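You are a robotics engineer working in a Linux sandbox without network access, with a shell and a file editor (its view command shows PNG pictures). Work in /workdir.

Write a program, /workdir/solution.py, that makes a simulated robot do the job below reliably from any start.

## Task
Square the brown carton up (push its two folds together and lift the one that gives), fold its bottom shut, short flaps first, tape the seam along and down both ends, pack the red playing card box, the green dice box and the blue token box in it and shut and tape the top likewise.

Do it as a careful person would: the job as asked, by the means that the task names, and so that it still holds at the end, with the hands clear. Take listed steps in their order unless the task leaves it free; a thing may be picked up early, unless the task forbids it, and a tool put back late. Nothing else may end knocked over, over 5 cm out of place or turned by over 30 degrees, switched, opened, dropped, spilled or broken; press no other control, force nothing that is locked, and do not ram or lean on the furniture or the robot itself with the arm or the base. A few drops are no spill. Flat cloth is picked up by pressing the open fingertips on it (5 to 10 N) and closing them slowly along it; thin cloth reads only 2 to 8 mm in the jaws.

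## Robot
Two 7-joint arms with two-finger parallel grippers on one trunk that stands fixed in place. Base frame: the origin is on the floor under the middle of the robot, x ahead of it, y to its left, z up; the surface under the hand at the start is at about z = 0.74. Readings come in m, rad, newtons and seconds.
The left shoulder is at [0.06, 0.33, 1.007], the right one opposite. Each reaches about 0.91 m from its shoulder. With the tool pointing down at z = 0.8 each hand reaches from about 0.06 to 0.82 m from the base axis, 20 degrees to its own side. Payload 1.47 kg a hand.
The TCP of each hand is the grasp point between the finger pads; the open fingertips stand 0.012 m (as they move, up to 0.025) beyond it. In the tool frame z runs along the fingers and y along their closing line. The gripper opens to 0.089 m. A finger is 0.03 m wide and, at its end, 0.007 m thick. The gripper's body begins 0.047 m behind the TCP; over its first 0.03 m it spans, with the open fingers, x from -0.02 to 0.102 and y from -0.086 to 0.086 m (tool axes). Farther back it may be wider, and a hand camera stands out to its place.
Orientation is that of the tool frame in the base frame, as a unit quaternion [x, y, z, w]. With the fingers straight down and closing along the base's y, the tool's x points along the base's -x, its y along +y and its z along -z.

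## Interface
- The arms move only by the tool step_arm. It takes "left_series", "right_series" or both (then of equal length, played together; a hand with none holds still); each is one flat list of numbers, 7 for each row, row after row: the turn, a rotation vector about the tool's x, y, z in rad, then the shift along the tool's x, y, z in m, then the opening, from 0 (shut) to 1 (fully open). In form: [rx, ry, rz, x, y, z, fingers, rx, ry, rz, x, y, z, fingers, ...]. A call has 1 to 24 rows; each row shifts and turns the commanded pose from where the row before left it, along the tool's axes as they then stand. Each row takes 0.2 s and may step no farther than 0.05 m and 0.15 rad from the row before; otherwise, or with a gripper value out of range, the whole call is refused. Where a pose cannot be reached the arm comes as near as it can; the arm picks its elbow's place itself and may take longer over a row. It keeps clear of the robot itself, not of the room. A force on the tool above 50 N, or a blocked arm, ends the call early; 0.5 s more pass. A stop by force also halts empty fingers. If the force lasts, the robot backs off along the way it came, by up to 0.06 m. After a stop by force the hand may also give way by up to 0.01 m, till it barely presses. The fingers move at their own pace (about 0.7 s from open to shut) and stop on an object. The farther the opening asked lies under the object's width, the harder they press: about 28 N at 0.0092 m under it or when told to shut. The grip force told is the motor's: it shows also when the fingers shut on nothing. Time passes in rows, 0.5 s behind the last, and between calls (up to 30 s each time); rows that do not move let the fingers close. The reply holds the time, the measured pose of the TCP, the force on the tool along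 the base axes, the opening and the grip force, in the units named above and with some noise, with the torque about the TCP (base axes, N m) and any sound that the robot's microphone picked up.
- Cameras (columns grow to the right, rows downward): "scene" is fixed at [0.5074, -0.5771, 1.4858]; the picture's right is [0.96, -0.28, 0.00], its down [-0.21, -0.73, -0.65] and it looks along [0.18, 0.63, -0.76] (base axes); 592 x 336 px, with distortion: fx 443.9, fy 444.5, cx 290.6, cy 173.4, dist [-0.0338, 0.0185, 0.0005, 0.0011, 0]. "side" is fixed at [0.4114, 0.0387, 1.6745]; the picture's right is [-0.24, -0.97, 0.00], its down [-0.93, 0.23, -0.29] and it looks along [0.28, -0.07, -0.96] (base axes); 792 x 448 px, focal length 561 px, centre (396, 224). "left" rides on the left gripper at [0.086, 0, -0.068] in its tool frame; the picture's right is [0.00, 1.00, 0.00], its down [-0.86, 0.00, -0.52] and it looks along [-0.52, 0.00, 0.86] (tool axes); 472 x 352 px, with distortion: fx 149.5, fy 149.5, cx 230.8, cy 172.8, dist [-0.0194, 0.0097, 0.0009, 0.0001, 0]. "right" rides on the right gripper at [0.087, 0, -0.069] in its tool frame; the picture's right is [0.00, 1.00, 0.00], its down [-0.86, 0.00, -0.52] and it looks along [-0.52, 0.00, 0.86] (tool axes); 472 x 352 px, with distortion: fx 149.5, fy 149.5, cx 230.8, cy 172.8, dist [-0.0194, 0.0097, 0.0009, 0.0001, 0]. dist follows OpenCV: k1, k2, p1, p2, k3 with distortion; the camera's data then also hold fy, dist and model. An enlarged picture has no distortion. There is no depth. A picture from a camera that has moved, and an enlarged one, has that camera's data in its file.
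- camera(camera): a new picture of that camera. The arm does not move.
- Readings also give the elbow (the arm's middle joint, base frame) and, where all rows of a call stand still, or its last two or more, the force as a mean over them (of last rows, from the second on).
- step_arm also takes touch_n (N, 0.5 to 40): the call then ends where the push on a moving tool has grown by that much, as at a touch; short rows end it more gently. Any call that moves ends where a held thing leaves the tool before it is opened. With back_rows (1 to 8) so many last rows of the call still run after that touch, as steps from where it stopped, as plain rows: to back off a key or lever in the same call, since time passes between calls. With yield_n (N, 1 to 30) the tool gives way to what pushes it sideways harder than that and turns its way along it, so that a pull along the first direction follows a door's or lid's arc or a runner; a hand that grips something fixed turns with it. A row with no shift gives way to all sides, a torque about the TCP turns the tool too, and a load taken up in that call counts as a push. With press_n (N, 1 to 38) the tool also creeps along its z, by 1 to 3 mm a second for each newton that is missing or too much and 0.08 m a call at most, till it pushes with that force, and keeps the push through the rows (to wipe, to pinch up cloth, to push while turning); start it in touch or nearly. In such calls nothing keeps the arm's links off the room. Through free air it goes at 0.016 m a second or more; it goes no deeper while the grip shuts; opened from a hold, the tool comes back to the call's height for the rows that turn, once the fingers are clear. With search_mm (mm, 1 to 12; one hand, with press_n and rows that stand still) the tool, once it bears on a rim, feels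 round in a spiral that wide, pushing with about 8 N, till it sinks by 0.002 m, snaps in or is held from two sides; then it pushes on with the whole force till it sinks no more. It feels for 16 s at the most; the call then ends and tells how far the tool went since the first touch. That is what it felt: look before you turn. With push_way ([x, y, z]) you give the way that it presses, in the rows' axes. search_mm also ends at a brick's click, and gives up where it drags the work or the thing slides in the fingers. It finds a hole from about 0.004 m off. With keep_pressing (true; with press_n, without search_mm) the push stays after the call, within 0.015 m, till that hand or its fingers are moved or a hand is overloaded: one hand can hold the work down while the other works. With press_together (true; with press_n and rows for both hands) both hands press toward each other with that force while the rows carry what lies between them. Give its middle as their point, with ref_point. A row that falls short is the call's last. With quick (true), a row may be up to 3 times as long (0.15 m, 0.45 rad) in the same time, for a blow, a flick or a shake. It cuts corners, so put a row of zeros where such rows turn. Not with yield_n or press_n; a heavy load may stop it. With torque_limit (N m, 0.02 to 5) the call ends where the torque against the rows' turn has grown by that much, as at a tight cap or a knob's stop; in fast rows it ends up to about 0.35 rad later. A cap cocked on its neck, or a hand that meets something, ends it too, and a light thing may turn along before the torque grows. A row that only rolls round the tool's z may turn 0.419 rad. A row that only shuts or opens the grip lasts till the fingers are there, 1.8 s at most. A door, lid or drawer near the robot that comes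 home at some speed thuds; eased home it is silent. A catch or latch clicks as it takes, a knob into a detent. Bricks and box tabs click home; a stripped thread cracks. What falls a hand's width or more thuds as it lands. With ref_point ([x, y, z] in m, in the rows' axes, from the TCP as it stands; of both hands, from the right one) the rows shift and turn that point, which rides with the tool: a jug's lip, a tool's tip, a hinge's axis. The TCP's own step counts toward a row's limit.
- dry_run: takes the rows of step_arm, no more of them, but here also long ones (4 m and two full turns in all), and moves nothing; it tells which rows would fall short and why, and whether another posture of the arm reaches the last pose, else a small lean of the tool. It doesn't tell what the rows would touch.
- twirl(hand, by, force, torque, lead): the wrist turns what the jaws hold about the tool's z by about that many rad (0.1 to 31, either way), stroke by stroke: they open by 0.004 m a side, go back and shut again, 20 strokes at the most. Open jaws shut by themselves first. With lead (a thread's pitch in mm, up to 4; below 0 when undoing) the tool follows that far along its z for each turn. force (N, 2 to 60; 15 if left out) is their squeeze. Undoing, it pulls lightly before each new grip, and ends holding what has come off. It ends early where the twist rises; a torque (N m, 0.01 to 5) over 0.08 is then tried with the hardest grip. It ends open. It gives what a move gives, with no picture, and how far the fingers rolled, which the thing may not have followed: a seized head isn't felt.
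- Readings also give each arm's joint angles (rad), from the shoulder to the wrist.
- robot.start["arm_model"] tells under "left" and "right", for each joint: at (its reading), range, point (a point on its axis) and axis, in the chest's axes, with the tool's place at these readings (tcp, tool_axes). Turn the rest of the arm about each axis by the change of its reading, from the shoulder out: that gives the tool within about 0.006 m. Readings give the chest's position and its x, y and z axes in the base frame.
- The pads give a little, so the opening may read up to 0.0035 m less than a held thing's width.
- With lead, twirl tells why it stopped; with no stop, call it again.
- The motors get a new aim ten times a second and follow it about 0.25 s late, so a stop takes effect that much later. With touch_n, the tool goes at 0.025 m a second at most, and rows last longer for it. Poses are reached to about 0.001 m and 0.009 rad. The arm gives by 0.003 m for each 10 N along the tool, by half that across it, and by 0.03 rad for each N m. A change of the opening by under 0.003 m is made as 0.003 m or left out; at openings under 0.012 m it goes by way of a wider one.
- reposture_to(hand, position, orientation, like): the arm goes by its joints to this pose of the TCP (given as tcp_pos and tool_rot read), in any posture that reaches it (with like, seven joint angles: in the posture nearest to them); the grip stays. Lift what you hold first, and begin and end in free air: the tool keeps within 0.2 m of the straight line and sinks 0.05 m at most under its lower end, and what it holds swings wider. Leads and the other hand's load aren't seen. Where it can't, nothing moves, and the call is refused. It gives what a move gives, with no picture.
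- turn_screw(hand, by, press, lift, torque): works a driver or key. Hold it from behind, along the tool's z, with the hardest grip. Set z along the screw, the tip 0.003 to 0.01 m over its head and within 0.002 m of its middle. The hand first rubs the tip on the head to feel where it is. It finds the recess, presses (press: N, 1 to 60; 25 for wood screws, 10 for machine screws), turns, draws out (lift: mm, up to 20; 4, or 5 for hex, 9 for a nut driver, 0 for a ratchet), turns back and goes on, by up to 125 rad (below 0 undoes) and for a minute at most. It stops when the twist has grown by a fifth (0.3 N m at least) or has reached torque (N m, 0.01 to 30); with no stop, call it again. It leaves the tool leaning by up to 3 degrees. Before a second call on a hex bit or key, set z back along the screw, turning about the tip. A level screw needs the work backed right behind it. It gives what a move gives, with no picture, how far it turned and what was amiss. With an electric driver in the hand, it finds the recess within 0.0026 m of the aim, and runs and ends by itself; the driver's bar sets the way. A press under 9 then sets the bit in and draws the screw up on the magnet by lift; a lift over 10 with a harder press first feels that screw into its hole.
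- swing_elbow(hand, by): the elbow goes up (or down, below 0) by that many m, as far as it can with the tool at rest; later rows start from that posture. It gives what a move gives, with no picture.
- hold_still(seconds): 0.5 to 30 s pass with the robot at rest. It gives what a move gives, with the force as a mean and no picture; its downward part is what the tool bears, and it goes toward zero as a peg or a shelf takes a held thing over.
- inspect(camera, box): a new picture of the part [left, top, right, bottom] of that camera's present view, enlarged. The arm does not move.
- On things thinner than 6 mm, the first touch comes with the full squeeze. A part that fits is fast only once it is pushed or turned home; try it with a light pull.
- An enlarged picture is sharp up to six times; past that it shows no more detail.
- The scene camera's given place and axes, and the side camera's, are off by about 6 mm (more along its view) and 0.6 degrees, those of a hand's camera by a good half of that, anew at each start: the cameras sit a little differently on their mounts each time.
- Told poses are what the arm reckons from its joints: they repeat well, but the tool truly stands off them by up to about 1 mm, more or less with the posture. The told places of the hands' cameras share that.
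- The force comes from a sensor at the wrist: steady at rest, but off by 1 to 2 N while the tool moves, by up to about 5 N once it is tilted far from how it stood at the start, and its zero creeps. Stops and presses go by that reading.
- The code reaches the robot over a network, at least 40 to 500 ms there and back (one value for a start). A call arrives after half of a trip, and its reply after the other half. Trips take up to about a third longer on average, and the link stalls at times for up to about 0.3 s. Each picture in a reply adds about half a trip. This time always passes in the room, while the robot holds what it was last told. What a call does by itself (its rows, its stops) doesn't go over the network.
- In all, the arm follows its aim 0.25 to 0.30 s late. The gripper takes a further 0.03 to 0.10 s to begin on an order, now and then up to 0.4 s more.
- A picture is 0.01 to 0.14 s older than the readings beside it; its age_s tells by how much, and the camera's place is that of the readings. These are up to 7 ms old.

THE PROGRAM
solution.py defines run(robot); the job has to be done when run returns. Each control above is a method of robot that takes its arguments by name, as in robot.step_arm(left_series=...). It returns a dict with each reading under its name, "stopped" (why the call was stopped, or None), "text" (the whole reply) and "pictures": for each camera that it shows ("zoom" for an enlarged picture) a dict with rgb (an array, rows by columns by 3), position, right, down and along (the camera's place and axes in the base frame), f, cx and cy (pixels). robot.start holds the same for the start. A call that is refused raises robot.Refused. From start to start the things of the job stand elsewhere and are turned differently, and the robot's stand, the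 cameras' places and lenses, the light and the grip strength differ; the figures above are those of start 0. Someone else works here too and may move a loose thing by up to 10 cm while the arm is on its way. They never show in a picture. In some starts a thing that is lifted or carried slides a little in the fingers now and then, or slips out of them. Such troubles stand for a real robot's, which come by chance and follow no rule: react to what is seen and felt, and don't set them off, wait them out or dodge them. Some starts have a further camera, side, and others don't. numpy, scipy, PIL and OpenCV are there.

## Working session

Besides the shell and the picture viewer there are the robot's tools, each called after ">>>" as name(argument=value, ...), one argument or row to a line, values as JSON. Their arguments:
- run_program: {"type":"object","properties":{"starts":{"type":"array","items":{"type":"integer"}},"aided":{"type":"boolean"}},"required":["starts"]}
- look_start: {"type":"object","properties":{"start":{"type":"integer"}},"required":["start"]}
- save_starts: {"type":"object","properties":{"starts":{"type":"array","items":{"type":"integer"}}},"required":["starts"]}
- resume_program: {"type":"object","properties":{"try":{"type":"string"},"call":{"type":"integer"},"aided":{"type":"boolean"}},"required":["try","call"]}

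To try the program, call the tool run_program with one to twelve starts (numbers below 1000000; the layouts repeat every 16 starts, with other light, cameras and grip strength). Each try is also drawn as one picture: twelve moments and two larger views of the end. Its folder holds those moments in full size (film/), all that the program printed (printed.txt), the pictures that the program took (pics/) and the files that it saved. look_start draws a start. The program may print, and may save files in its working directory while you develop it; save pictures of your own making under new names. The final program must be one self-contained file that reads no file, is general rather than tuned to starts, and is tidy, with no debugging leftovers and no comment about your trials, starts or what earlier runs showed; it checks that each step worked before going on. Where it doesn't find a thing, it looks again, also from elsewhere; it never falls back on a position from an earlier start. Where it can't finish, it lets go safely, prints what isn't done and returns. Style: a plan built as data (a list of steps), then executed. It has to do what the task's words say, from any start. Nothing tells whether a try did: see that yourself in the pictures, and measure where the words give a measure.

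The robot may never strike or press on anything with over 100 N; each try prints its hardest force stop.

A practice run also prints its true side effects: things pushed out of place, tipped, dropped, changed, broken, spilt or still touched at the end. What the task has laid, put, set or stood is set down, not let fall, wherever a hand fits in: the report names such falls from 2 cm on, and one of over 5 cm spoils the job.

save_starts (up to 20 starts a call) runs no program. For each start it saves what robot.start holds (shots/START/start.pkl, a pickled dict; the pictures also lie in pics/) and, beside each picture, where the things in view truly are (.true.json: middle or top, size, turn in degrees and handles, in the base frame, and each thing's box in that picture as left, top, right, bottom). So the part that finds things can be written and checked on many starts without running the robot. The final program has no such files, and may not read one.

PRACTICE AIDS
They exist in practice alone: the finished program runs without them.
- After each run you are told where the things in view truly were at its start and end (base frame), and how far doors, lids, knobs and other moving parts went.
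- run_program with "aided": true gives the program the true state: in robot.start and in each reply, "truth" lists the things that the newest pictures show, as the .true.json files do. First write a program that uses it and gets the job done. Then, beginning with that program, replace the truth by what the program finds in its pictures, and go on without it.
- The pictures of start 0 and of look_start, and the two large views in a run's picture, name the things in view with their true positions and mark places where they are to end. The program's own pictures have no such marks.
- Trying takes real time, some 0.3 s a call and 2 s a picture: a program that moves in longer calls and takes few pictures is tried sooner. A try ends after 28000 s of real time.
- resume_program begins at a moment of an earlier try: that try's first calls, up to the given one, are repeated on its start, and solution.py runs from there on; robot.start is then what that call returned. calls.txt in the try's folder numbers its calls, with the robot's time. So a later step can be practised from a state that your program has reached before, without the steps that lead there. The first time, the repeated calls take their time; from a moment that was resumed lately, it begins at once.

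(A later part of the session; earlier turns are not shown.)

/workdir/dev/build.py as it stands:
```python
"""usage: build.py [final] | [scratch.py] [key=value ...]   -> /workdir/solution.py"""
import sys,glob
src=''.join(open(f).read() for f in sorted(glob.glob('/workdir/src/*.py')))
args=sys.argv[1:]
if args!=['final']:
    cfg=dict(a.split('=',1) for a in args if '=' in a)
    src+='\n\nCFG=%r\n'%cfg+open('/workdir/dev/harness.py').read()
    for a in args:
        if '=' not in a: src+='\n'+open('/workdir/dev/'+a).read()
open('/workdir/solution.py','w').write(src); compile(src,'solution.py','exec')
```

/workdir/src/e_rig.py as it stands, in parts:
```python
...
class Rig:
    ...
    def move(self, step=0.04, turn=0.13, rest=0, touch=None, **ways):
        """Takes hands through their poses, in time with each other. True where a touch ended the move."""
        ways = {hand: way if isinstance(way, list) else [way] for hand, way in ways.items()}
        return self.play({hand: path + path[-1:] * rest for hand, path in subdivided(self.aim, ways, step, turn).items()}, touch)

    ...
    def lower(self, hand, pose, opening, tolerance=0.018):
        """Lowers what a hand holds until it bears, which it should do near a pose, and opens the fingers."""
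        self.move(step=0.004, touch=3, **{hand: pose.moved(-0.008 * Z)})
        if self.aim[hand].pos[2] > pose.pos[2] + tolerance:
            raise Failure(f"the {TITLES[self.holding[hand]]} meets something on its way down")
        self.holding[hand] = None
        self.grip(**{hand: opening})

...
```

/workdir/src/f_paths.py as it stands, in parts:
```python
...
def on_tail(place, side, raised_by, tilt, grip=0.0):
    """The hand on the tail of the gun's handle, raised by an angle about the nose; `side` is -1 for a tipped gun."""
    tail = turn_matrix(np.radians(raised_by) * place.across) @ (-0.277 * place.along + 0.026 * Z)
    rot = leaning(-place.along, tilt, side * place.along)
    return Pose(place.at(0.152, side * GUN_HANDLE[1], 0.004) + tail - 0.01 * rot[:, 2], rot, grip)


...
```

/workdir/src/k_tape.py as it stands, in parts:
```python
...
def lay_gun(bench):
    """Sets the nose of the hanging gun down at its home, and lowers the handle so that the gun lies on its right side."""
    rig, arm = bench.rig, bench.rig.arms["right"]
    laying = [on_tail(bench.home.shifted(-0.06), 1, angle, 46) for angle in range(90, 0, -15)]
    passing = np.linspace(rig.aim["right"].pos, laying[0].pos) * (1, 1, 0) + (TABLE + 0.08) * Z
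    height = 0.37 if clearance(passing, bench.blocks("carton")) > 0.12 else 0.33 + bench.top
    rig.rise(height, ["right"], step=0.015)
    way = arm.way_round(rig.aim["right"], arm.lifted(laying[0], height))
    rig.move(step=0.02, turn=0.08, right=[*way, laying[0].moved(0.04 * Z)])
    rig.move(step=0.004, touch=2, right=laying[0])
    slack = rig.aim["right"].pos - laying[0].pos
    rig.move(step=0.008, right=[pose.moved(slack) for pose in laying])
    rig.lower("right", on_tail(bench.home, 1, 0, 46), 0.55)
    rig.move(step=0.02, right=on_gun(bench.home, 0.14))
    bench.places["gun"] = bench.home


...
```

```bash
cd /workdir; python - <<'EOF'
p='src/k_tape.py'
s=open(p).read()
old='''    rig.lower("right", on_tail(bench.home, 1, 0, 46), 0.55)
'''
new='''    rig.move(step=0.004, touch=12, right=on_tail(bench.home, 1, 3, 46))  # the nose slides home
    rig.lower("right", on_tail(bench.home, 1, 0, 46), 0.55)
'''
assert s.count(old)==1
open(p,'w').write(s.replace(old,new))
EOF
cat src/a_base.py src/e_rig.py src/g_bench.py
```

```text
"""Square a flat carton, tape its bottom, pack three boxes and tape its top.

The job is the list PLAN at the end of this file. Everything is found with the two hand
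cameras just before it is touched, and every step checks its own result.
Lengths are in metres, angles in degrees unless they are joint angles.
"""
import itertools
import re
from contextlib import suppress
from functools import cached_property, lru_cache, partial
from operator import itemgetter
from typing import NamedTuple

import cv2
import numpy as np
from scipy.ndimage import uniform_filter
from scipy.optimize import least_squares
from scipy.spatial.transform import Rotation

X, Y, Z = np.eye(3)
HANDS = ("left", "right")
SIDE = {"left": -1, "right": 1}  # the end of the carton, along its length, that each hand works at
TABLE = 0.74
FREE_AIR = 0.34  # from this height over the table on, a hand may swing freely,
GUN_HANG = 0.15  # and this much higher with the tape gun
FULL_OPENING = 0.0888
FULL_STRETCH = 0.63
LINK_RADIUS = 0.046


class Failure(Exception):
    """A step did not work."""


# ---------------------------------------------------------------------------- geometry

def unit(v):
    return np.asarray(v, float) / np.linalg.norm(v)


def cos(degrees):
    return np.cos(np.radians(degrees))


def sin(degrees):
    return np.sin(np.radians(degrees))


def heading(yaw):
    return np.array([cos(yaw), sin(yaw), 0.0])


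def yaw_of(v):
    return np.degrees(np.arctan2(v[1], v[0]))


def wrap(angle, period=360.0):
    return (angle + period / 2) % period - period / 2


def lacking(value, needed, unit_of_cost):
    """The cost of values that fall short of what is needed."""
    return np.sum((np.maximum(needed - np.asarray(value), 0) / unit_of_cost) ** 2)


def turn_vector(rot):
    return Rotation.from_matrix(rot).as_rotvec()


def turn_matrix(vector):
    return Rotation.from_rotvec(vector).as_matrix()


def tool_axes(z, x):
    """The tool's orientation with its fingers along z and its camera side toward x."""
    z = unit(z)
    x = unit(x - z * (x @ z))
    return np.column_stack([x, np.cross(z, x), z])


def leaning(toward, tilt, camera=None):
    """Fingers down, the wrist tilted toward a level direction; the camera on that side unless given."""
    return tool_axes(-Z * cos(tilt) - toward * sin(tilt), toward if camera is None else camera)


class Pose(NamedTuple):
    """An aim for one hand: the TCP, the tool's axes and the opening from 0 to 1."""
    pos: np.ndarray
    rot: np.ndarray
    grip: float

    def moved(self, shift):
        return self._replace(pos=self.pos + shift)

    def opened(self, grip):
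        return self._replace(grip=grip)


class Place(NamedTuple):
    """Where a thing stands on the table."""
    x: float
    y: float
    yaw: float

    @property
    def along(self):
        return heading(self.yaw)

    @property
    def across(self):
        return heading(self.yaw + 90)

    @property
    def axes(self):
        return np.column_stack([self.along, self.across, Z])

    def at(self, along=0.0, across=0.0, height=0.0):
        return np.array([self.x, self.y, TABLE + height]) + along * self.along + across * self.across

    def world(self, points):
        return np.asarray(points, float) @ self.axes.T + self.at()

    def local(self, points):
        return (np.asarray(points, float) - self.at()) @ self.axes

    def shifted(self, along=0.0, across=0.0, turn=0.0):
        return Place(*self.at(along, across)[:2], self.yaw + turn)

    def toward(self, other, share):
        return Place(*(np.array(self) + share * np.array([other.x - self.x, other.y - self.y, wrap(other.yaw - self.yaw)])))

    def distance(self, other):
        return np.hypot(self.x - other.x, self.y - other.y)


def subdivided(starts, ways, step, turn):
    """For each hand, the poses from its start through its way, in short rows that keep the hands in time."""
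    paths = {hand: [starts[hand]] for hand in ways}
    for goals in zip(*ways.values()):
        legs = [(path, path[-1], goal.pos - path[-1].pos, turn_vector(path[-1].rot.T @ goal.rot), goal.grip)
                for path, goal in zip(paths.values(), goals)]
        count = int(np.ceil(max(max(np.linalg.norm(shift) / step, np.linalg.norm(twist) / turn, 1.0)
                                for _, _, shift, twist, _ in legs) - 1e-6))
        for path, start, shift, twist, grip in legs:
            path += [Pose(start.pos + shift * share, start.rot @ turn_matrix(twist * share), grip)
                     for share in np.arange(1, count + 1) / count]
    return {hand: path[1:] for hand, path in paths.items()}


def tip_length(grip):
    """How far the fingertips stand beyond the TCP."""
    return 0.0245 - 0.0122 * grip ** 2


def touching(point, normal, rot, grip, gap=0.0):
    """The pose in which the fingertips meet a surface at a point, or stand off it by a gap."""
    corners = np.array([(x, side * (grip * FULL_OPENING / 2 + y), tip_length(grip) - back)
                        for x in (-0.015, 0.015) for side in (-1, 1)
                        for y, back in ((0.0, 0.0), (0.006, 0.0), (0.0125, 0.009))]) @ rot.T
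    height = corners @ normal
    weight = np.exp((height.min() - height) / 0.002)
    contact = weight @ corners / weight.sum()
    return Pose(point - contact + normal * (contact @ normal - height.min() + gap), rot, grip)


# ---------------------------------------------------------------------------- the arms

EASY_ANGLES = np.array([(-2.5, -1.7, -2.5, 0.25, -1.8, -0.6, -2.8), (2.5, 1.7, 2.5, 2.85, 1.8, 2.7, 2.8)])


class Arm:
    """Kinematics of one arm, used to choose its posture and to tell what it can reach."""

    def __init__(self, hand, model, chest):
        self.hand = hand
        self.rest = np.array(model["at"])
        self.limits = np.array(model["range"])
        self.points = np.array(model["point"]) + chest
        self.axes = np.array([unit(axis) for axis in model["axis"]])
        self.tcp = np.array(model["tcp"]) + chest
        self.rot = Rotation.from_matrix(np.array(model["tool_axes"]).T).as_matrix()
        self.shoulder = self.points[1]

    def forward(self, joints):
        """The TCP, the tool's axes, and a point on each joint's axis with its direction."""
        turns = turn_matrix(self.axes * (joints - self.rest)[:, None])
        rot, shift, points, axes = np.eye(3), np.zeros(3), [], []
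        for point, axis, turn in zip(self.points, self.axes, turns):
            points.append(rot @ point + shift)
            axes.append(rot @ axis)
            shift = shift + rot @ (point - turn @ point)
            rot = rot @ turn
        return rot @ self.tcp + shift, rot @ self.rot, np.array(points), np.array(axes)

    def links(self, joints):
        """The middles of balls of LINK_RADIUS that enclose the elbow, the forearm and the wrist."""
        _, rot, points, axes = self.forward(joints)
        return np.array([points[3], points[6], points[6] - 0.1 * rot[:, 2],
                         *(points[5] + SIDE[self.hand] * (aside * axes[5] - back * axes[4]) for back, aside in (
                             (0.28, 0), (0.22, 0), (0.16, 0), (0.1, -0.02), (0.05, -0.04), (0, -0.04), (0, 0), (0, 0.04)))])

    def swivel(self, joints):
        """How far the elbow is swung outward from straight up."""
        points = self.forward(joints)[2]
        line = unit(points[4] - self.shoulder)
        up = unit(Z - line * line[2])
        elbow = points[3] - self.shoulder
        return np.degrees(np.arctan2(SIDE[self.hand] * elbow @ np.cross(line, up), elbow @ up))

    def stretch(self, pose):
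        """How far the wrist is from the shoulder in a pose."""
        line = (pose.pos - self.shoulder) @ pose.rot
        return np.hypot(np.hypot(line[0], line[1]) - 0.076, line[2] - 0.247)

    def twist(self, pose):
        """How far the camera is turned outward from straight ahead of the arm; the wrist can do from -180 to 160."""
        return wrap(SIDE[self.hand] * (yaw_of(pose.pos - self.shoulder) - yaw_of(np.cross(Z, pose.rot[:, 1]))) + 12) - 12

    def way_round(self, start, goal):
        """Poses from one with the fingers downward to another, turning the way round that the wrist allows."""
        turn = np.radians(wrap(yaw_of(goal.pos - self.shoulder) - yaw_of(start.pos - self.shoulder))
                          - SIDE[self.hand] * (self.twist(goal) - self.twist(start))) * Z
        lean = turn_vector((turn_matrix(turn) @ start.rot).T @ goal.rot)
        return [self.within_reach(Pose(start.pos + share * (goal.pos - start.pos),
                                       turn_matrix(share * turn) @ start.rot @ turn_matrix(share * lean), goal.grip))
                for share in (0.2, 0.4, 0.6, 0.8)] + [goal]

    def within_reach(self, pose):
        """The pose, drawn level toward the shoulder as far as need be."""
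        for _ in range(40):
            if self.stretch(pose) < FULL_STRETCH - 0.015:
                break
            pose = pose.moved(0.01 * unit((self.shoulder - pose.pos) * (1, 1, 0)))
        return pose

    def lifted(self, pose, height):
        """The pose at no less than a height over the table, and within reach."""
        return self.within_reach(pose.moved(max(TABLE + height - pose.pos[2], 0) * Z))

    def postures(self, pose, swivel):
        """The sets of joint angles that give a pose with the elbow swung out by an angle."""
        bearing = np.radians(yaw_of(pose.pos - 0.247 * pose.rot[:, 2] - self.shoulder))
        side, found = SIDE[self.hand], []
        for wrist in (1.0, -1.0):
            joints = np.array([bearing + 0.8 * side, -0.3, -0.8 * side, 2.0, 0.0, wrist, 0.0])
            left_over = self.forward(joints)[1].T @ pose.rot
            joints[6] = np.arctan2(left_over[1, 0] - left_over[0, 1], left_over[0, 0] + left_over[1, 1])
            joints = self.solve(joints, pose, swivel)
            if joints is not None:
                twin = np.r_[joints[:3] * (1, -1, 1) + (np.pi, 0, np.pi), joints[3:]]
                found += [each for each in wrap(np.array([joints, twin]), 2 * np.pi) if self.room(each).min() > 0.02]
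        return found

    def solve(self, joints, pose, swivel=None):
        """The nearest joint angles for a pose, within their limits unless a swivel is asked for; None if there are none."""
        for _ in range(40):
            pos, rot, points, axes = self.forward(joints)
            error = np.r_[pose.pos - pos, 0.3 * turn_vector(pose.rot @ rot.T)]
            jacobian = np.vstack([np.cross(axes, pos - points).T, 0.3 * axes.T])
            if swivel is not None:
                swung = self.swivel(joints)
                error = np.r_[error, 0.1 * np.radians(swivel - swung)]
                swing = [np.radians(self.swivel(joints + 1e-4 * joint) - swung) * 1e3 for joint in np.eye(7)[:4]]
                jacobian = np.vstack([jacobian, swing + [0.0] * 3])
            if np.linalg.norm(error) < 5e-4:
                return joints
            change = jacobian.T @ np.linalg.solve(jacobian @ jacobian.T + 1e-4 * np.eye(len(error)), error)
            joints = joints + change * min(1.0, 0.3 / np.abs(change).max())
            if swivel is None:
                joints = np.clip(joints, *self.limits.T)
        return None

    def room(self, joints):
        return np.minimum(joints - self.limits[:, 0], self.limits[:, 1] - joints)

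    def effort(self, joints, path, elbow, obstacles):
        """The cost of a path from a posture: for joints that near their stops or race, an elbow astray, and near misses."""
        track = [joints]
        for pose in path:
            track.append(self.solve(track[-1], pose))
            if track[-1] is None:
                return np.inf
        swivels = [self.swivel(each) for each in track]
        links = np.concatenate([self.links(each) for each in track])
        return (lacking([np.min(track, 0) - EASY_ANGLES[0], EASY_ANGLES[1] - np.max(track, 0)], 0, 0.12)
                + lacking([min(swivels) - elbow[0], elbow[1] - max(swivels)], 0, 12)
                + lacking(0.5, np.abs(np.diff(track, axis=0)).max(), 0.2)
                + lacking(clearance(links, obstacles) - LINK_RADIUS, 0.03, 0.006))


# ---------------------------------------------------------------------------- the robot

class Rig:
    """The robot: it takes its hands along paths of poses, and pictures with their cameras."""

    def __init__(self, robot):
        self.robot = robot
        self.troubles = (Failure, robot.Refused, ValueError)
        self.reading = dict(robot.start)
        self.arms = {hand: Arm(hand, robot.start["arm_model"][hand], np.array(robot.start["chest position"])) for hand in HANDS}
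        self.aim = {hand: self.measured(hand, 1.0) for hand in HANDS}
        self.lens = {hand: View.of(robot.start["pictures"][hand]).placed(pose.rot.T, -pose.pos @ pose.rot)
                     for hand, pose in self.aim.items()}
        self.mount_error = {hand: np.zeros(6) for hand in HANDS}
        self.zero = {hand: np.zeros(3) for hand in HANDS}
        self.holding = dict.fromkeys(HANDS)
        self.lost = set()      # what has left the fingers unasked and is not yet set right
        self.sounds = []
        self.obstacles = list  # gives the blocks that the arms keep away from

    def call(self, name, **arguments):
        reply = getattr(self.robot, name)(**arguments)
        self.reading.update(reply)
        for line in re.findall(r"heard: (.*)", reply["text"]):
            self.sounds += re.findall(r"\w+", line)
        return reply

    def measured(self, hand, grip=None):
        rot = Rotation.from_quat(self.reading[hand + "_tool_rot"]).as_matrix()
        return Pose(np.array(self.reading[hand + "_tcp_pos"]), rot, self.aim[hand].grip if grip is None else grip)

    def force(self, hand):
        return self.reading[hand + "_wrist_force"] - self.zero[hand]

    def tare(self, *hands):
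        self.zero.update({hand: np.array(self.reading[hand + "_wrist_force"]) for hand in hands})

    def width(self, hand):
        return self.reading[hand + "_gripper_width"]

    def joints(self, hand):
        return np.array(self.reading[hand + "_joint angles"])

    def move(self, step=0.04, turn=0.13, rest=0, touch=None, **ways):
        """Takes hands through their poses, in time with each other. True where a touch ended the move."""
        ways = {hand: way if isinstance(way, list) else [way] for hand, way in ways.items()}
        return self.play({hand: path + path[-1:] * rest for hand, path in subdivided(self.aim, ways, step, turn).items()}, touch)

    def play(self, paths, touch):
        arguments = {"touch_n": touch} if touch else {}
        while any(paths.values()):
            for hand, path in paths.items():
                rows = []
                for pose in path[:24]:
                    last, self.aim[hand] = self.aim[hand], pose
                    rows += [*turn_vector(last.rot.T @ pose.rot), *(pose.pos - last.pos) @ last.rot, pose.grip]
                arguments[hand + "_series"] = [float(number) for number in rows]
< truncated lines 348-453 >
...          key=lambda each: arm.effort(each, path, elbow, self.obstacles()))
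        if np.abs(best - self.joints(hand)).max() > 0.1:
            self.reposture(hand, pose, best)

    def reposture(self, hand, pose, joints):
        """Goes to a pose by the joints, if need be in stages."""
        arm = self.arms[hand]
        start = self.joints(hand)
        for parts in (1, 2, 4):
            try:
                for share in np.arange(1, parts + 1) / parts:
                    like = start + share * (joints - start)
                    pos, rot = (pose.pos, pose.rot) if share == 1 else arm.forward(like)[:2]
                    pos = np.r_[pos[:2], max(pos[2], min(pose.pos[2], self.aim[hand].pos[2]))]
                    stop = self.call("reposture_to", hand=hand, position=pos.tolist(), like=like.tolist(),
                                     orientation=Rotation.from_matrix(rot).as_quat().tolist())["stopped"]
                    self.settle(hand)
                    if stop:
                        raise Failure("the arm was stopped: " + stop)
                return
            except self.robot.Refused:
                start = self.joints(hand)
        raise Failure("the arm finds no way to its next posture")

    def rise(self, height, hands=HANDS, **options):
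        """Takes hands straight up to a height over the table, if they are lower."""
        low = {hand: self.arms[hand].lifted(self.aim[hand], height) for hand in hands
               if self.aim[hand].pos[2] < TABLE + height - 0.01}
        if low:
            self.move(**low, **options)

    def picture(self, hand, points=None, margin=0.0):
        """A new picture from a hand's camera, enlarged to show the given points with a margin around them."""
        poses = {each: self.measured(each, self.width(each) / FULL_OPENING) for each in HANDS}
        lens = self.lens[hand].placed(poses[hand].rot, poses[hand].pos)
        low, high = np.zeros(2), lens.size
        if points is not None:
            pixels = lens.project(np.concatenate([points + margin * way for way in (X, Y, -X, -Y)]))
            low = np.clip(pixels.min(0) - 4, 0, lens.size - 60)
            high = np.clip(pixels.max(0) + 4, low + 60, lens.size)
        view = View.of(self.call("inspect", camera=hand, box=[int(edge) for edge in (*low, *high)])["pictures"]["zoom"])
        view.in_the_way = [block for pose in poses.values() for block in hand_blocks(pose)[1:]]
        return corrected(view, poses[hand], self.mount_error[hand])


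# ---------------------------------------------------------------------------- what is known of the table

WALLS, NEAR, RIGHT, FAR, LEFT = range(5)  # the carton's angles: between its walls, and the folds of its upper flaps
NEAREST = Place(0.2, -0.25, 0)            # the robot's stand keeps the table from coming nearer than this


class Bench:
    """Where the things are and what state the carton is in, kept up to date by looking."""

    def __init__(self, rig):
        self.rig = rig
        self.places = {}
        self.front = NEAREST     # the table's front edge, heading into the table
        self.leftmost = None     # how far to the left along that edge the table is known to go
        self.stance = "lying"
        self.angles = np.array([2.0, 0, 0, 0, 0])
        self.lower = 0           # the fold of the lower flaps
        self.doubts = []         # other states that the carton may be in
        self.packed = []         # the boxes that are done
        self.tipped = {}         # for a thing that has fallen, whether it lies on another side
        self.home = None         # the place that the gun was taken from
        self.grasp = None        # of the box that was picked up last
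        self.attempt = 0         # how often the present step has been tried before
        rig.obstacles = partial(self.blocks, "carton", "leaflet")

    @property
    def carton(self):
        return self.places["carton"]

    @carton.setter
    def carton(self, place):
        for name in self.packed:
            box = self.places[name]
            self.places[name] = place.shifted(*self.carton.local(box.at())[:2], box.yaw - self.carton.yaw)
        self.places["carton"] = place

    @property
    def state(self):
        return self.carton, self.stance, self.angles.copy(), self.lower

    @state.setter
    def state(self, state):
        self.carton, self.stance, self.angles[:], self.lower = state

    @property
    def taped(self):
        """Only tape holds the upper long flaps flat."""
        return self.angles[NEAR] == self.angles[FAR] == 90

    @property
    def top(self):
        """The height of the carton's highest point."""
        return edge_points(self.blocks("carton"), 0.03)[:, 2].max() - TABLE

    def floor(self, name, place):
        """The height of what a thing rests on at a place: the table, the carton's bottom or a box packed before it."""
        along, across, _ = abs(self.carton.local(place.at()))
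        if self.stance != "upright" or along > END or across > FLANK:
            return 0.0
        earlier = self.blocks(*itertools.takewhile(lambda other: other != name, self.packed))
        return max([block.centre[2] + block.half[2] - TABLE for block in earlier
                    if block.gap(place.at(height=block.centre[2] - TABLE)) < 0.01], default=BOARD)

    def shape_at(self, name, place, tipped):
        return gun_blocks(tipped) if name == "gun" else box_blocks(box_size(name, tipped), self.floor(name, place))

    def shape(self, name):
        if name == "carton":
            return carton_blocks(self.stance, self.angles[0], self.angles[1:], self.lower)
        return leaflet_blocks() if name == "leaflet" else self.shape_at(name, self.places[name], self.tipped.get(name))

    def sides(self, name):
        """Whether a thing may be lying as it should, and whether tipped."""
        return (False, True) if name in self.rig.lost else (False,)

    def blocks(self, *names):
        return [block for name in names if name in self.places for block in stood(self.shape(name), self.places[name])]

    def others(self, *names):
        return self.blocks(*(name for name in self.places if name not in names))

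    def overviews(self):
        """Pictures of the whole table from high up, each time with two more from elsewhere."""
        views = []
        self.rig.rise(0.35)
        for x, left, right in ((0.47, 0.04, -0.55), (0.56, 0.14, -0.38), (0.40, -0.06, -0.66)):
            ways = {hand: [Pose(np.array([x, y, TABLE + 0.37]), tool_axes(-Z, -SIDE[hand] * Y), 1.0)]
                    for hand, y in zip(HANDS, (left, right)) if not self.rig.holding[hand]}
            self.rig.approach(**ways)
            views += [self.rig.picture(hand) for hand in ways]
            yield views

    def sight(self, name, hand, reaches=(0.025, 0.15)):
        """Looks for the gun or a box near its known place, from where the hand is. True if it is there."""
        for reach in reaches:
            known, found = self.places[name], []
            views = [self.rig.picture(hand, edge_points(self.blocks(name), 0.02), reach + 0.02).without_print(known.at())]
            views[0].in_the_way += self.blocks("carton")[:8]
            for tipped in self.sides(name):
                look = look_of(name, tipped, self.floor(name, known))
                place, contrast = spot(views, look, known, reach, self.blocks(*{"gun", "red"} - {name, *self.packed}))
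                outline = Outline(partial(self.shape_at, name, place, tipped), spacing=0.005)
                fit = outline.refine(views, outline.search(views, place, 0.018, 12 if name == "gun" else 90, 0.003, 4))
                if contrast > 0.2 and fit.support > 0.55:
                    found.append((fit.support - 0.05 * tipped, fit.place, tipped))
            if found:
                _, self.places[name], self.tipped[name] = max(found)
                return True
        return False

    def glance_around(self):
        """Notes where the gun and the boxes on the table now lie, as far as the hands see them from where they are."""
        for name in ("gun", *BOXES):
            if name not in self.packed:
                self.sight(name, self.nearest_hand(self.places[name]))

    def nearest_hand(self, place):
        empty = [hand for hand in HANDS if not self.rig.holding[hand]]
        return min(empty, key=lambda hand: abs(self.rig.aim[hand].pos[1] - place.y))

    def in_hand(self, hand, grasped):
        """How the thing in a hand hangs, as a pose in the tool's axes; `grasped` is the hand at the thing lying at the origin."""
        name, pose = self.rig.holding[hand], self.rig.measured(hand)
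        rot = grasped.rot @ pose.rot.T
        shape = self.shape_at(name, Place(0, 0, 0), self.tipped.get(name))
        points = (edge_points(stood(shape, Place(0, 0, 0)), 0.02) - grasped.pos) @ rot + pose.pos
        views = [self.rig.picture(hand, points, 0.02).without_print(pose.pos).placed(rot, grasped.pos - rot @ pose.pos)]

        def hanging(droop, sunk):
            pivot, spin = grasped.pos - TABLE * Z, turn_matrix(np.radians(droop) * grasped.rot[:, 1])
            return spin, pivot - spin @ pivot - 0.001 * sunk * Z

        outline = Outline(lambda *slip: [block.placed(*hanging(*slip)) for block in shape], (0, 0), 0.004)
        shapes = list(itertools.product(range(-12, 13, 4), range(-3, 10, 3)))
        fit = outline.refine(views, outline.search(views, Place(0, 0, 0), 0.015, 0, 0.003, shapes=shapes))
        if fit.support < 0.4:
            raise Failure(f"the {TITLES[name]} is not in the hand as it should be")
        spin, shift = hanging(*fit.angles)
        return Pose((fit.place.world(shift) - grasped.pos) @ grasped.rot, grasped.rot.T @ fit.place.axes @ spin, pose.grip)

    def pick_out(self, name, views):
        """Takes a closer look at the two likeliest places of a thing in some overviews. True if it is at one of them."""
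        off_the_table = stood([Block(-0.42 * X, (0.4, 1.0, 0.05))], self.front)
        known, ruled_out = dict(self.places), off_the_table + self.blocks(*{"gun"} - {name})
        for _ in range(2):
            spots = [spot(views, look_of(name, tipped), Place(0.55, -0.25, 0), 0.65, ruled_out) for tipped in self.sides(name)]
            place = self.places[name] = max(spots, key=itemgetter(1))[0]
            ruled_out += self.blocks(name)
            if self.sight(name, self.nearest_hand(place), (0.025,)):
                return True
        self.places = known
        return False

    def seek(self, names):
        """Looks all over the table for the gun or for boxes."""
        missing = names
        for views in self.overviews():
            missing = [name for name in missing if not self.pick_out(name, views)]
            if not missing:
                return views
        raise Failure("not found: " + ", ".join(TITLES[name] for name in missing))

    def fit_carton(self, views, reach, turn, choices):
        """Matches the carton with pictures. The angles that have choices are measured, the others kept."""
        def build(*free):
            angles = self.angles.copy()
            angles[list(choices)] = free
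            strip = tape_blocks(self.stance) if self.taped else []
            return carton_blocks(self.stance, angles[0], angles[1:], self.lower) + strip

        coarse, fine = (Outline(build, self.angles[list(choices)], spacing) for spacing in (0.014, 0.008))
        place = self.carton if reach < 0.03 else coarse.search(views, self.carton, reach, turn, 0.008, 5)
        shapes = [(angle, *coarse.angles[1:]) for angle in choices.get(WALLS, ())]
        place = coarse.search(views, place, 0.02 + 0.001 * len(shapes), 12, shapes=shapes)
        if choices:
            coarse.angles = coarse.bend(views, place, dict(enumerate(choices.values())))
            place = coarse.search(views, place, 0.008, 3, 0.002, 1.5)
            coarse.angles = coarse.bend(views, place, dict(enumerate(choices.values())))
        return fine.refine(views, place, coarse.angles)

    def likeliest(self, hands, choices, reach, turn):
        """Of the states that the carton may be in, the one that new pictures bear out best, after how well they do."""
        states = (*self.doubts, self.state)
        views = [self.rig.picture(hand, edge_points(self.blocks("carton"), 0.03), reach) for hand in hands]
        found = []
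        for self.state in states:
            fit = self.fit_carton(views, reach, turn, choices)
            self.carton, self.angles[list(choices)] = fit.place, fit.angles
            found.append((fit.support, self.state))
        self.state = states[-1]
        return max(found, key=itemgetter(0))

    def sight_carton(self, hands=HANDS, choices=None, around=(0.13, 40)):
        """Looks for the carton from where the hands are: at its known place and, unless it is plainly there, around it."""
        look, known = partial(self.likeliest, hands, choices or {}), self.state
        support, state = look(0.02, 12)
        if support < 0.6:
            self.state = look(*around)[1]
            support, state = max((support, state), look(0.02, 12), key=itemgetter(0))
        seen = support > 0.46
        self.state, self.doubts = (state, []) if seen else (known, self.doubts)
        return seen

    def stand_by(self, hands=HANDS, rise=0.0):
        """Takes hands to their places above the carton's ends."""
        height = max(self.top, 0.12) + 0.08 + rise
        poses = beside(self.carton._replace(yaw=np.clip(self.carton.yaw, -115, -70)), height)
        self.rig.rise(height - 0.03, hands)
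        self.rig.approach(**{hand: [self.rig.arms[hand].within_reach(poses[hand])] for hand in hands})

    def step_aside(self, working):
        """Lifts both hands over the flaps and takes the idle one out of the way."""
        idle = HANDS[working == "left"]
        self.rig.rise(0.24)
        aside = np.array([0.45, -0.48 * SIDE[idle] - 0.12, TABLE + 0.33])
        self.rig.approach(**{idle: [Pose(aside, tool_axes(-Z, -SIDE[idle] * Y), 1.0)]})

    def view_carton(self, hands=HANDS, choices=None):
        """Measures the carton from above its ends, if need be from higher up and farther around."""
        for rise, around in ((0.0, (0.13, 40)), (0.12, (0.2, 60))):
            self.stand_by(hands, rise)
            if self.sight_carton(hands, choices, around):
                return self.carton
        raise Failure("the carton is not to be seen as it should stand")

    def confirm(self, name, hands=HANDS):
        """A last look before touching a thing."""
        before = self.places[name]
        seen = self.sight_carton(hands) if name == "carton" else self.sight(name, hands[0])
        after = self.places[name]
        if not seen or before.distance(after) > 0.008 or abs(wrap(after.yaw - before.yaw, 90)) > 6:
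            raise Failure(f"the {TITLES[name]} is not where it was")
        self.places[name] = before
```

```bash
cd /workdir; cat src/l_pack.py src/j_fold.py
```

```text
# ---------------------------------------------------------------------------- steps: packing

SQUEEZE = 0.0025


def seat(carton, colour, grasp):
    return carton.shifted(0, SEATS[colour], grasp.turn_inside - grasp.turn)


def choose_grasp(bench, colour):
    """The grasp that leaves the most room, reach and view where a box lies and in the carton, after its avoidable cost."""
    place, size = bench.places[colour], box_size(colour, bench.tipped.get(colour))
    floor, walls = bench.floor(colour, place), bench.blocks("carton")[:8]
    around, inside = bench.others(colour), walls + bench.blocks(*bench.packed)
    lid = place.world([(x * size[0], y * size[1], floor + size[2]) for x in (-0.4, 0, 0.4) for y in (-0.4, 0, 0.4)])
    best, unavoidable = (np.inf, None), np.inf
    tilts, offsets = sorted(range(-30, 31, 5), key=abs), np.linspace(-1, 1, 7) * (size[1] / 2 - 0.016)
    for tilt, offset, turn in itertools.product(tilts, offsets, (0, 180)):
        grasp = Grasp("left", size, 0, tilt, offset, turn)
        goal = seat(bench.carton, colour, grasp)
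        packing = grasp.pose(goal, bench.floor(colour, goal), 0.005)
        room = min(hand_room(packing.moved(lift * Z), inside) for lift in (0, 0.02, 0.04))
        there = lacking(room, 0.008, 0.002) + (tilt / 25) ** 2 + (offset / 0.02) ** 2
        unavoidable = min(unavoidable, there)
        for hand, way in itertools.product(HANDS, range(0, 360, 90 if size[1] < 0.06 else 180)):
            arm, grasp = bench.rig.arms[hand], Grasp(hand, size, way, tilt, offset, turn)
            picking = grasp.pose(place, floor, 0.01)
            poses = (picking, picking.moved(0.08 * Z), packing.moved(0.19 * Z))
            cost = (there + 2 * (hand == "right") + lacking([FULL_STRETCH - arm.stretch(pose) for pose in poses], 0.01, 0.004)
                    + lacking([145 - abs(arm.twist(pose) + 12) for pose in poses], 0, 6))
            if cost < best[0]:
                eye = picking.pos + 0.06 * Z + picking.rot @ bench.rig.lens[hand].position
                in_view = 1 - np.any([block.hides(lid, eye) for block in walls], 0).mean()
                room = min(hand_room(picking.moved(lift * Z), around) for lift in (0, 0.04, 0.08))
                best = min(best, (cost + lacking(room, 0.006, 0.001) + lacking(in_view, 0.9, 0.08), grasp))
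    return best[0] - unavoidable, best[1]


def hover_over(bench, place):
    """Brings the nearer hand above a place, and returns that hand."""
    hand = "left" if place.y > bench.carton.y - 0.1 else "right"
    arm = bench.rig.arms[hand]
    ahead = unit((place.at() - arm.shoulder) * (1, 1, 0))
    bench.step_aside(hand)
    bench.rig.approach(**{hand: [arm.within_reach(Pose(place.at(height=0.25) - 0.06 * ahead, leaning(-ahead, 12, ahead), 1.0))]})
    return hand


def look_at_box(bench, colour):
    """Measures the place of a box from above. Returns the hand that looks at it."""
    for _ in range(2):
        hand = hover_over(bench, bench.places[colour])
        if bench.sight(colour, hand):
            return hand
        bench.seek([colour])
    raise Failure(f"the {TITLES[colour]} is not where it seemed to be")


def shows_inside(bench, colour):
    """Looks into the carton from above. True if a box's colour shows there, however the box lies."""
    view = bench.rig.picture(hover_over(bench, bench.carton), edge_points(bench.blocks("carton")[:4], 0.03))
    place, contrast = spot([view], look_of(colour, False, 0.015), bench.carton, 0.08)
    inside = contrast > 0.25 and bench.floor(colour, place) > 0
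    if inside:
        bench.places[colour] = place
    return inside


def slide_box(bench, colour, hand, reserved=()):
    """Slides a box under a fingertip to a free place within easy reach."""
    rig, arm, start = bench.rig, bench.rig.arms[hand], bench.places[colour]
    around = bench.others(colour)

    def cost(place):
        way = np.linspace(start.at(height=0.01), place.at(height=0.01), 6)
        return (lacking(clearance(way[2:], around), 0.055, 0.01) + lacking(clearance(way[-1], [*around, *reserved]), 0.08, 0.012)
                + lacking(0.64, np.linalg.norm((place.at() - arm.shoulder)[:2]), 0.01) + overhang(bench, [place.at()], 0.06)
                + ((place.distance(start) - 0.04) / 0.08) ** 2)

    goal = cheapest(cost, start, 0.18, 0)
    height, plain = box_size(colour, bench.tipped.get(colour))[2], fingering(arm, start.at(), 0).rot
    leans = [plain] + [leaning(heading(yaw), 35, plain[:, 0]) for yaw in range(0, 360, 45)]

    def lean_cost(rot):
        poses = [touching(place.at(height=height), Z, rot, 0.0, gap) for place in (start, goal) for gap in (0, 0.04, 0.08)]
        room = [hand_room(pose, around) for pose in poses]
        return lacking(room, 0.01, 0.002) + lacking(FULL_STRETCH, arm.stretch(poses[1]), 0.002)

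    lean = min(leans, key=lean_cost)

    def finger(place, gap):
        return {hand: touching(place.at(height=height), Z, lean, 0.0, gap)}

    rig.approach(**{hand: [arm.within_reach(finger(start, 0.2)[hand]), finger(start, 0)[hand], finger(goal, 0)[hand]]})
    rig.move(rest=2, **{hand: [finger(start, gap)[hand] for gap in (0.05, 0.008)]})
    rig.tare(hand)
    gap, = rig.bear(partial(finger, start), -0.002, 4, -0.008)
    rig.move(step=0.01, **{hand: [finger(goal, gap)[hand], finger(goal, 0.02)[hand]]})
    bench.places[colour] = goal


def clear_away(bench, reserved):
    """Slides aside any box that lies in some blocks."""
    for colour in BOXES:
        if clearance(edge_points(bench.blocks(colour)), reserved) < 0:
            slide_box(bench, colour, look_at_box(bench, colour), reserved)
            look_at_box(bench, colour)


def clear_work_place(bench):
    clear_away(bench, stood(WORK_ROOM, work_place(bench, box_cost=6)))


def find_grasp(bench, colour):
    """A good grasp for a box on the table, which is slid to a better place if need be."""
    for _ in range(3):
        looking = look_at_box(bench, colour)
        if bench.floor(colour, bench.places[colour]):
            return grasp_inside(bench, colour)
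        cost, grasp = choose_grasp(bench, colour)
        if cost < 12 + 6 * bench.attempt:
            return grasp
        slide_box(bench, colour, looking)
    raise Failure(f"the {TITLES[colour]} cannot be grasped")


def grasp_inside(bench, colour):
    """A grasp for a box in the carton. None if it lies askew or leaves the fingers no room."""
    if bench.attempt > 3 or not bench.sight(colour, hover_over(bench, bench.carton), (0.025,)):
        return None
    cost, grasp = choose_grasp(bench, colour)
    return grasp if cost < 50 else None


def pick_up(bench, colour):
    rig, grasp, hand, place = bench.rig, bench.grasp, bench.grasp.hand, bench.places[colour]
    floor = bench.floor(colour, place)
    bench.step_aside(hand)
    above = rig.arms[hand].within_reach(grasp.pose(place, 0.21, 0.015))
    over = grasp.pose(seat(bench.carton, colour, grasp), 0.2)
    rig.approach(**{hand: [above, grasp.pose(place), above, *rig.arms[hand].way_round(above, over)]})
    rig.move(**{hand: grasp.pose(place, floor + 0.06, 0.015)})
    rig.settle(hand)
    bench.confirm(colour, [hand])
    if rig.move(step=0.01, touch=6, **{hand: grasp.pose(place, floor, 0.01)}):
        raise Failure(f"the hand meets something at the {TITLES[colour]}")
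    rig.seize(hand, colour, grasp.pose(place, floor, -SQUEEZE).grip)
    rig.shift(hand, 0.06 * Z, step=0.008)
    rig.move(**{hand: above.opened(rig.aim[hand].grip)})


def set_in(bench, colour):
    rig, grasp, hand = bench.rig, bench.grasp, bench.grasp.hand
    over = grasp.pose(seat(bench.carton, colour, grasp), 0.2, -SQUEEZE)
    rig.approach(**{hand: [rig.arms[hand].within_reach(over), over.moved(-0.18 * Z)]})
    if not bench.sight_carton([hand]) and not bench.sight_carton():
        raise Failure("the carton is not under the hand")
    held, goal = bench.in_hand(hand, grasp.pose(Place(0, 0, 0))), seat(bench.carton, colour, grasp)
    way = [carrying(held, goal.at(height=height), goal.axes) for height in (0.175, 0.105, bench.floor(colour, goal))]
    rig.move(step=0.025, **{hand: way[:2]})
    rig.lower(hand, way[2], over.grip + 0.17, 0.018 + 0.002 * bench.attempt)
    bench.places[colour] = goal
    rig.shift(hand, 0.06 * Z, step=0.015)
    rig.rise(0.22, [hand])
    if not bench.sight(colour, hand, (0.015, 0.04)) and not shows_inside(bench, colour):
        raise Failure(f"the {TITLES[colour]} is not to be seen in the carton")


def pack(bench, colour):
    """Sets a box on its seat. One that has fallen into the carton stays as it lies if no hand can take it there."""
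    if colour not in bench.rig.holding.values():
        fallen = colour in bench.rig.lost
        if fallen:
            bench.view_carton(choices=dict.fromkeys((NEAR, RIGHT, FAR, LEFT), range(-70, 41, 5)))
        bench.grasp = (grasp_inside if fallen and shows_inside(bench, colour) else find_grasp)(bench, colour)
        if bench.grasp:
            pick_up(bench, colour)
    if bench.grasp:
        set_in(bench, colour)
    bench.packed.append(colour)


def return_box(bench, colour):
    rig, grasp, place = bench.rig, bench.grasp, bench.places[colour]
    laid = grasp.pose(place, bench.floor(colour, place), -SQUEEZE)
    rig.approach(**{grasp.hand: [rig.arms[grasp.hand].lifted(laid, 0.24), laid]})
    rig.move(**{grasp.hand: laid.moved(0.045 * Z)})
    rig.lower(grasp.hand, laid, laid.grip + 0.25)
    rig.rise(0.24, [grasp.hand])


# ---------------------------------------------------------------------------- steps: rolling and folding

# From stance to stance: where the hands clamp (toward the robot, up) and how far the right fingers are spread.
CLAMPS = {("lying", "on flaps"): (0.015, 0.032, 0.55), ("on flaps", "lying"): (0.04, 0.015, 0.35),
          ("lying", "upright"): (0.023, 0.03, 0.35)}


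def roll(bench, stance):
    """Clamps the carton between both hands and sets it on the work place in a stance, rolling it away from the robot."""
    rig, start = bench.rig, bench.view_carton()
    goal, low, high, turn = work_place(bench), MIDDLE[bench.stance], MIDDLE[stance], 90 * (stance != bench.stance)
    *hold, spread = CLAMPS.get((bench.stance, stance), (0, 0.012, 0.35))
    carry = 0.045 if crowding(bench, WORK_ROOM[:1], 0.005)(start.toward(goal, 0.5)) else 0.012

    def hands(share, lift, gap, grip=spread):
        height = low * cos(turn * share) + high * sin(turn * share) + lift
        return clamping(start.toward(goal, share), height, turn * share, hold, gap, grip)

    def set_down(share):
        rig.move(step=0.004, rest=1, **hands(share, 0, gap))
        rig.move(step=0.004, **hands(share, 0, 0.004, spread + 0.1))
        away = clamping(start.toward(goal, share), (low, high)[share] + 0.1, 60 * share, hold, 0.06)
        rig.move(step=0.02, **series([hands(share, 0, 0.025), away]))

    rolling = [hands(part / 6, carry, 0) for part in range(7)]
    rig.approach(**series([hands(0, bench.top - low + 0.07, 0.06), hands(0, 0, 0), *rolling]))
    rig.move(**hands(0, 0.07, 0.05))
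    rig.settle(*HANDS)
    bench.confirm("carton")
    rig.move(step=0.025, rest=2, **hands(0, 0, 0.015))
    rig.tare(*HANDS)
    gap = rig.bear(partial(hands, 0, 0), -0.004, 8 + 2 * len(bench.packed), -0.016).mean()
    way = [hands(share, carry, gap) for share in np.linspace(0, 1, 13)]
    try:
        rig.move(step=0.02, **series(way))
    except Failure:
        reached = np.argmin([np.linalg.norm(pair["right"].pos - rig.aim["right"].pos) for pair in way])
        rig.move(step=0.02, **series(way[reached::-1]))
        set_down(0)
        raise
    set_down(1)
    bench.doubts = [(goal, *bench.state[1:])]
    bench.state = (goal, stance, (90, 0, 0, 0, 0), 90) if stance == "lying" else (goal, stance, bench.angles, bench.lower)
    bench.view_carton(choices={WALLS: np.arange(74, 107, 4)})
    if bench.stance != stance:
        raise Failure("the carton has not rolled over")
    if abs(bench.angles[WALLS] - 90) > 7 + bench.attempt:
        raise Failure("the carton does not stand square")
    bench.angles[WALLS] = (bench.angles[WALLS] + 90) / 2  # the folded flaps draw it toward square


def bend_flaps(bench, flaps, poses, goals, rest):
    """Bends two opposite flaps to their goals and eases them back to where they should rest. Returns their folds.

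    At first the fingers wipe toward the hinges, which presses the light carton down so that it does not slide.
    """
    rig, any_fold = bench.rig, dict.fromkeys(flaps, np.arange(-80, max(rest, 10) + 41, 4))
    hands = partial(poses, bench.view_carton(choices=any_fold), bench.stance)
    start, goals, way = bench.angles[list(flaps)], np.broadcast_to(goals, 2), np.sign(rest)
    upright = way * np.maximum(way * start, 0)
    rig.approach(**series([raised(hands(start, 0.01, 0.06), 0.08), hands(goals / 2), hands(goals)]))
    rig.move(rest=2, **hands(start, 0.01, 0.06))
    bending = [hands(folds, 0, np.interp(abs(folds - upright).min(), (0, 40), (0.06, 0.04)))
               for folds in np.linspace(upright, goals, abs(goals).max() // 10)]
    if rig.move(step=0.006, rest=1, touch=24, **series(bending)):
        raise Failure("a flap is blocked")
    rig.move(step=0.012, **series([hands(folds) for folds in np.linspace(goals, rest - 15 * way, 8)[1:]]))
    bench.angles[list(flaps)] = rest
    bench.view_carton(choices=any_fold)
    return bench.angles[list(flaps)]


def fold_short_flaps(bench):
    """Bends both short flaps far in, so that they spring back to level. One that has stayed too high is bent farther.

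    Where a box under them keeps them from it, they are left for the long flaps to hold down.
    """
    if bench.packed and bench.attempt > 1 and bench.angles[[LEFT, RIGHT]].min() > 40:
        return
    goals = np.where(bench.angles[[LEFT, RIGHT]] > 88, 155, min(168 + 4 * bench.attempt, 178))
    if bend_flaps(bench, (LEFT, RIGHT), on_short_flaps, goals, 90).min() < 85 - bench.attempt / 2:
        raise Failure("a short flap has sprung back too far")


def tuck_short_flaps(bench):
    """Holds both short flaps level with the left hand, and folds the far long flap over them with the right."""
    rig, place = bench.rig, bench.view_carton(choices={FAR: np.arange(-80, 80, 4)})
    start = bench.angles[FAR]

    def hands(height, fold, gap=0.0):
        return {"left": on_lid(place, bench.stance, *FLAPS_HOLD, 1.0, height),
                "right": on_long_flaps(place, bench.stance, fold, gap, np.interp(fold, (0, 40), (0.06, 0.04)))["right"]}

    rig.approach(**series([raised(hands(0.07, start, 0.01), 0.08), hands(0, 45), hands(0, 92)]))
    rig.move(rest=2, **hands(0.07, start, 0.01))
    folding = [hands(-0.006, fold) for fold in np.linspace(max(start, 0), 92, 9)]
    if rig.move(step=0.006, rest=1, touch=24, **series([hands(-0.006, start, 0.01), *folding])):
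        raise Failure("a flap is blocked")
    rig.move(step=0.012, **series(folding[:1:-1]))
    bench.angles[[LEFT, RIGHT, FAR]] = 85, 85, 40


def fold_long_flaps(bench):
    """Folds both long flaps down; they spring back half way. If they have not gone down, the short ones were too high."""
    if bench.attempt:
        bench.view_carton(choices=dict.fromkeys((NEAR, FAR), np.arange(-80, 80, 4)))
    if bench.angles[[NEAR, FAR]].max() < 20 and (bench.attempt or bench.angles[[LEFT, RIGHT]].min() < 82):
        (tuck_short_flaps if bench.packed else fold_short_flaps)(bench)
    if bend_flaps(bench, (NEAR, FAR), on_long_flaps, 92, 42).min() < 25:
        raise Failure("a long flap is not folded")


def spread_flaps(bench):
    """Bends the long flaps outward to make room for a hand."""
    if bend_flaps(bench, (NEAR, FAR), partial(on_long_flaps, face=-1, tilt=20), -110, -56).max() > -42:
        raise Failure("a long flap is still in the way")
```

```bash
cd /workdir/dev; python build.py final; cp ../solution.py solution_075.py; cp -r ../src src_075; diff ../solution.py solution_070.py; python -m pyflakes ../solution.py 2>&1 | head; grep -nE "open\(|pickle|truth|np\.load|imwrite" ../solution.py
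```

```text
1736d1735
<     rig.move(step=0.004, touch=12, right=on_tail(bench.home, 1, 3, 46))  # the nose slides home
python3.13: No module named pyflakes
```

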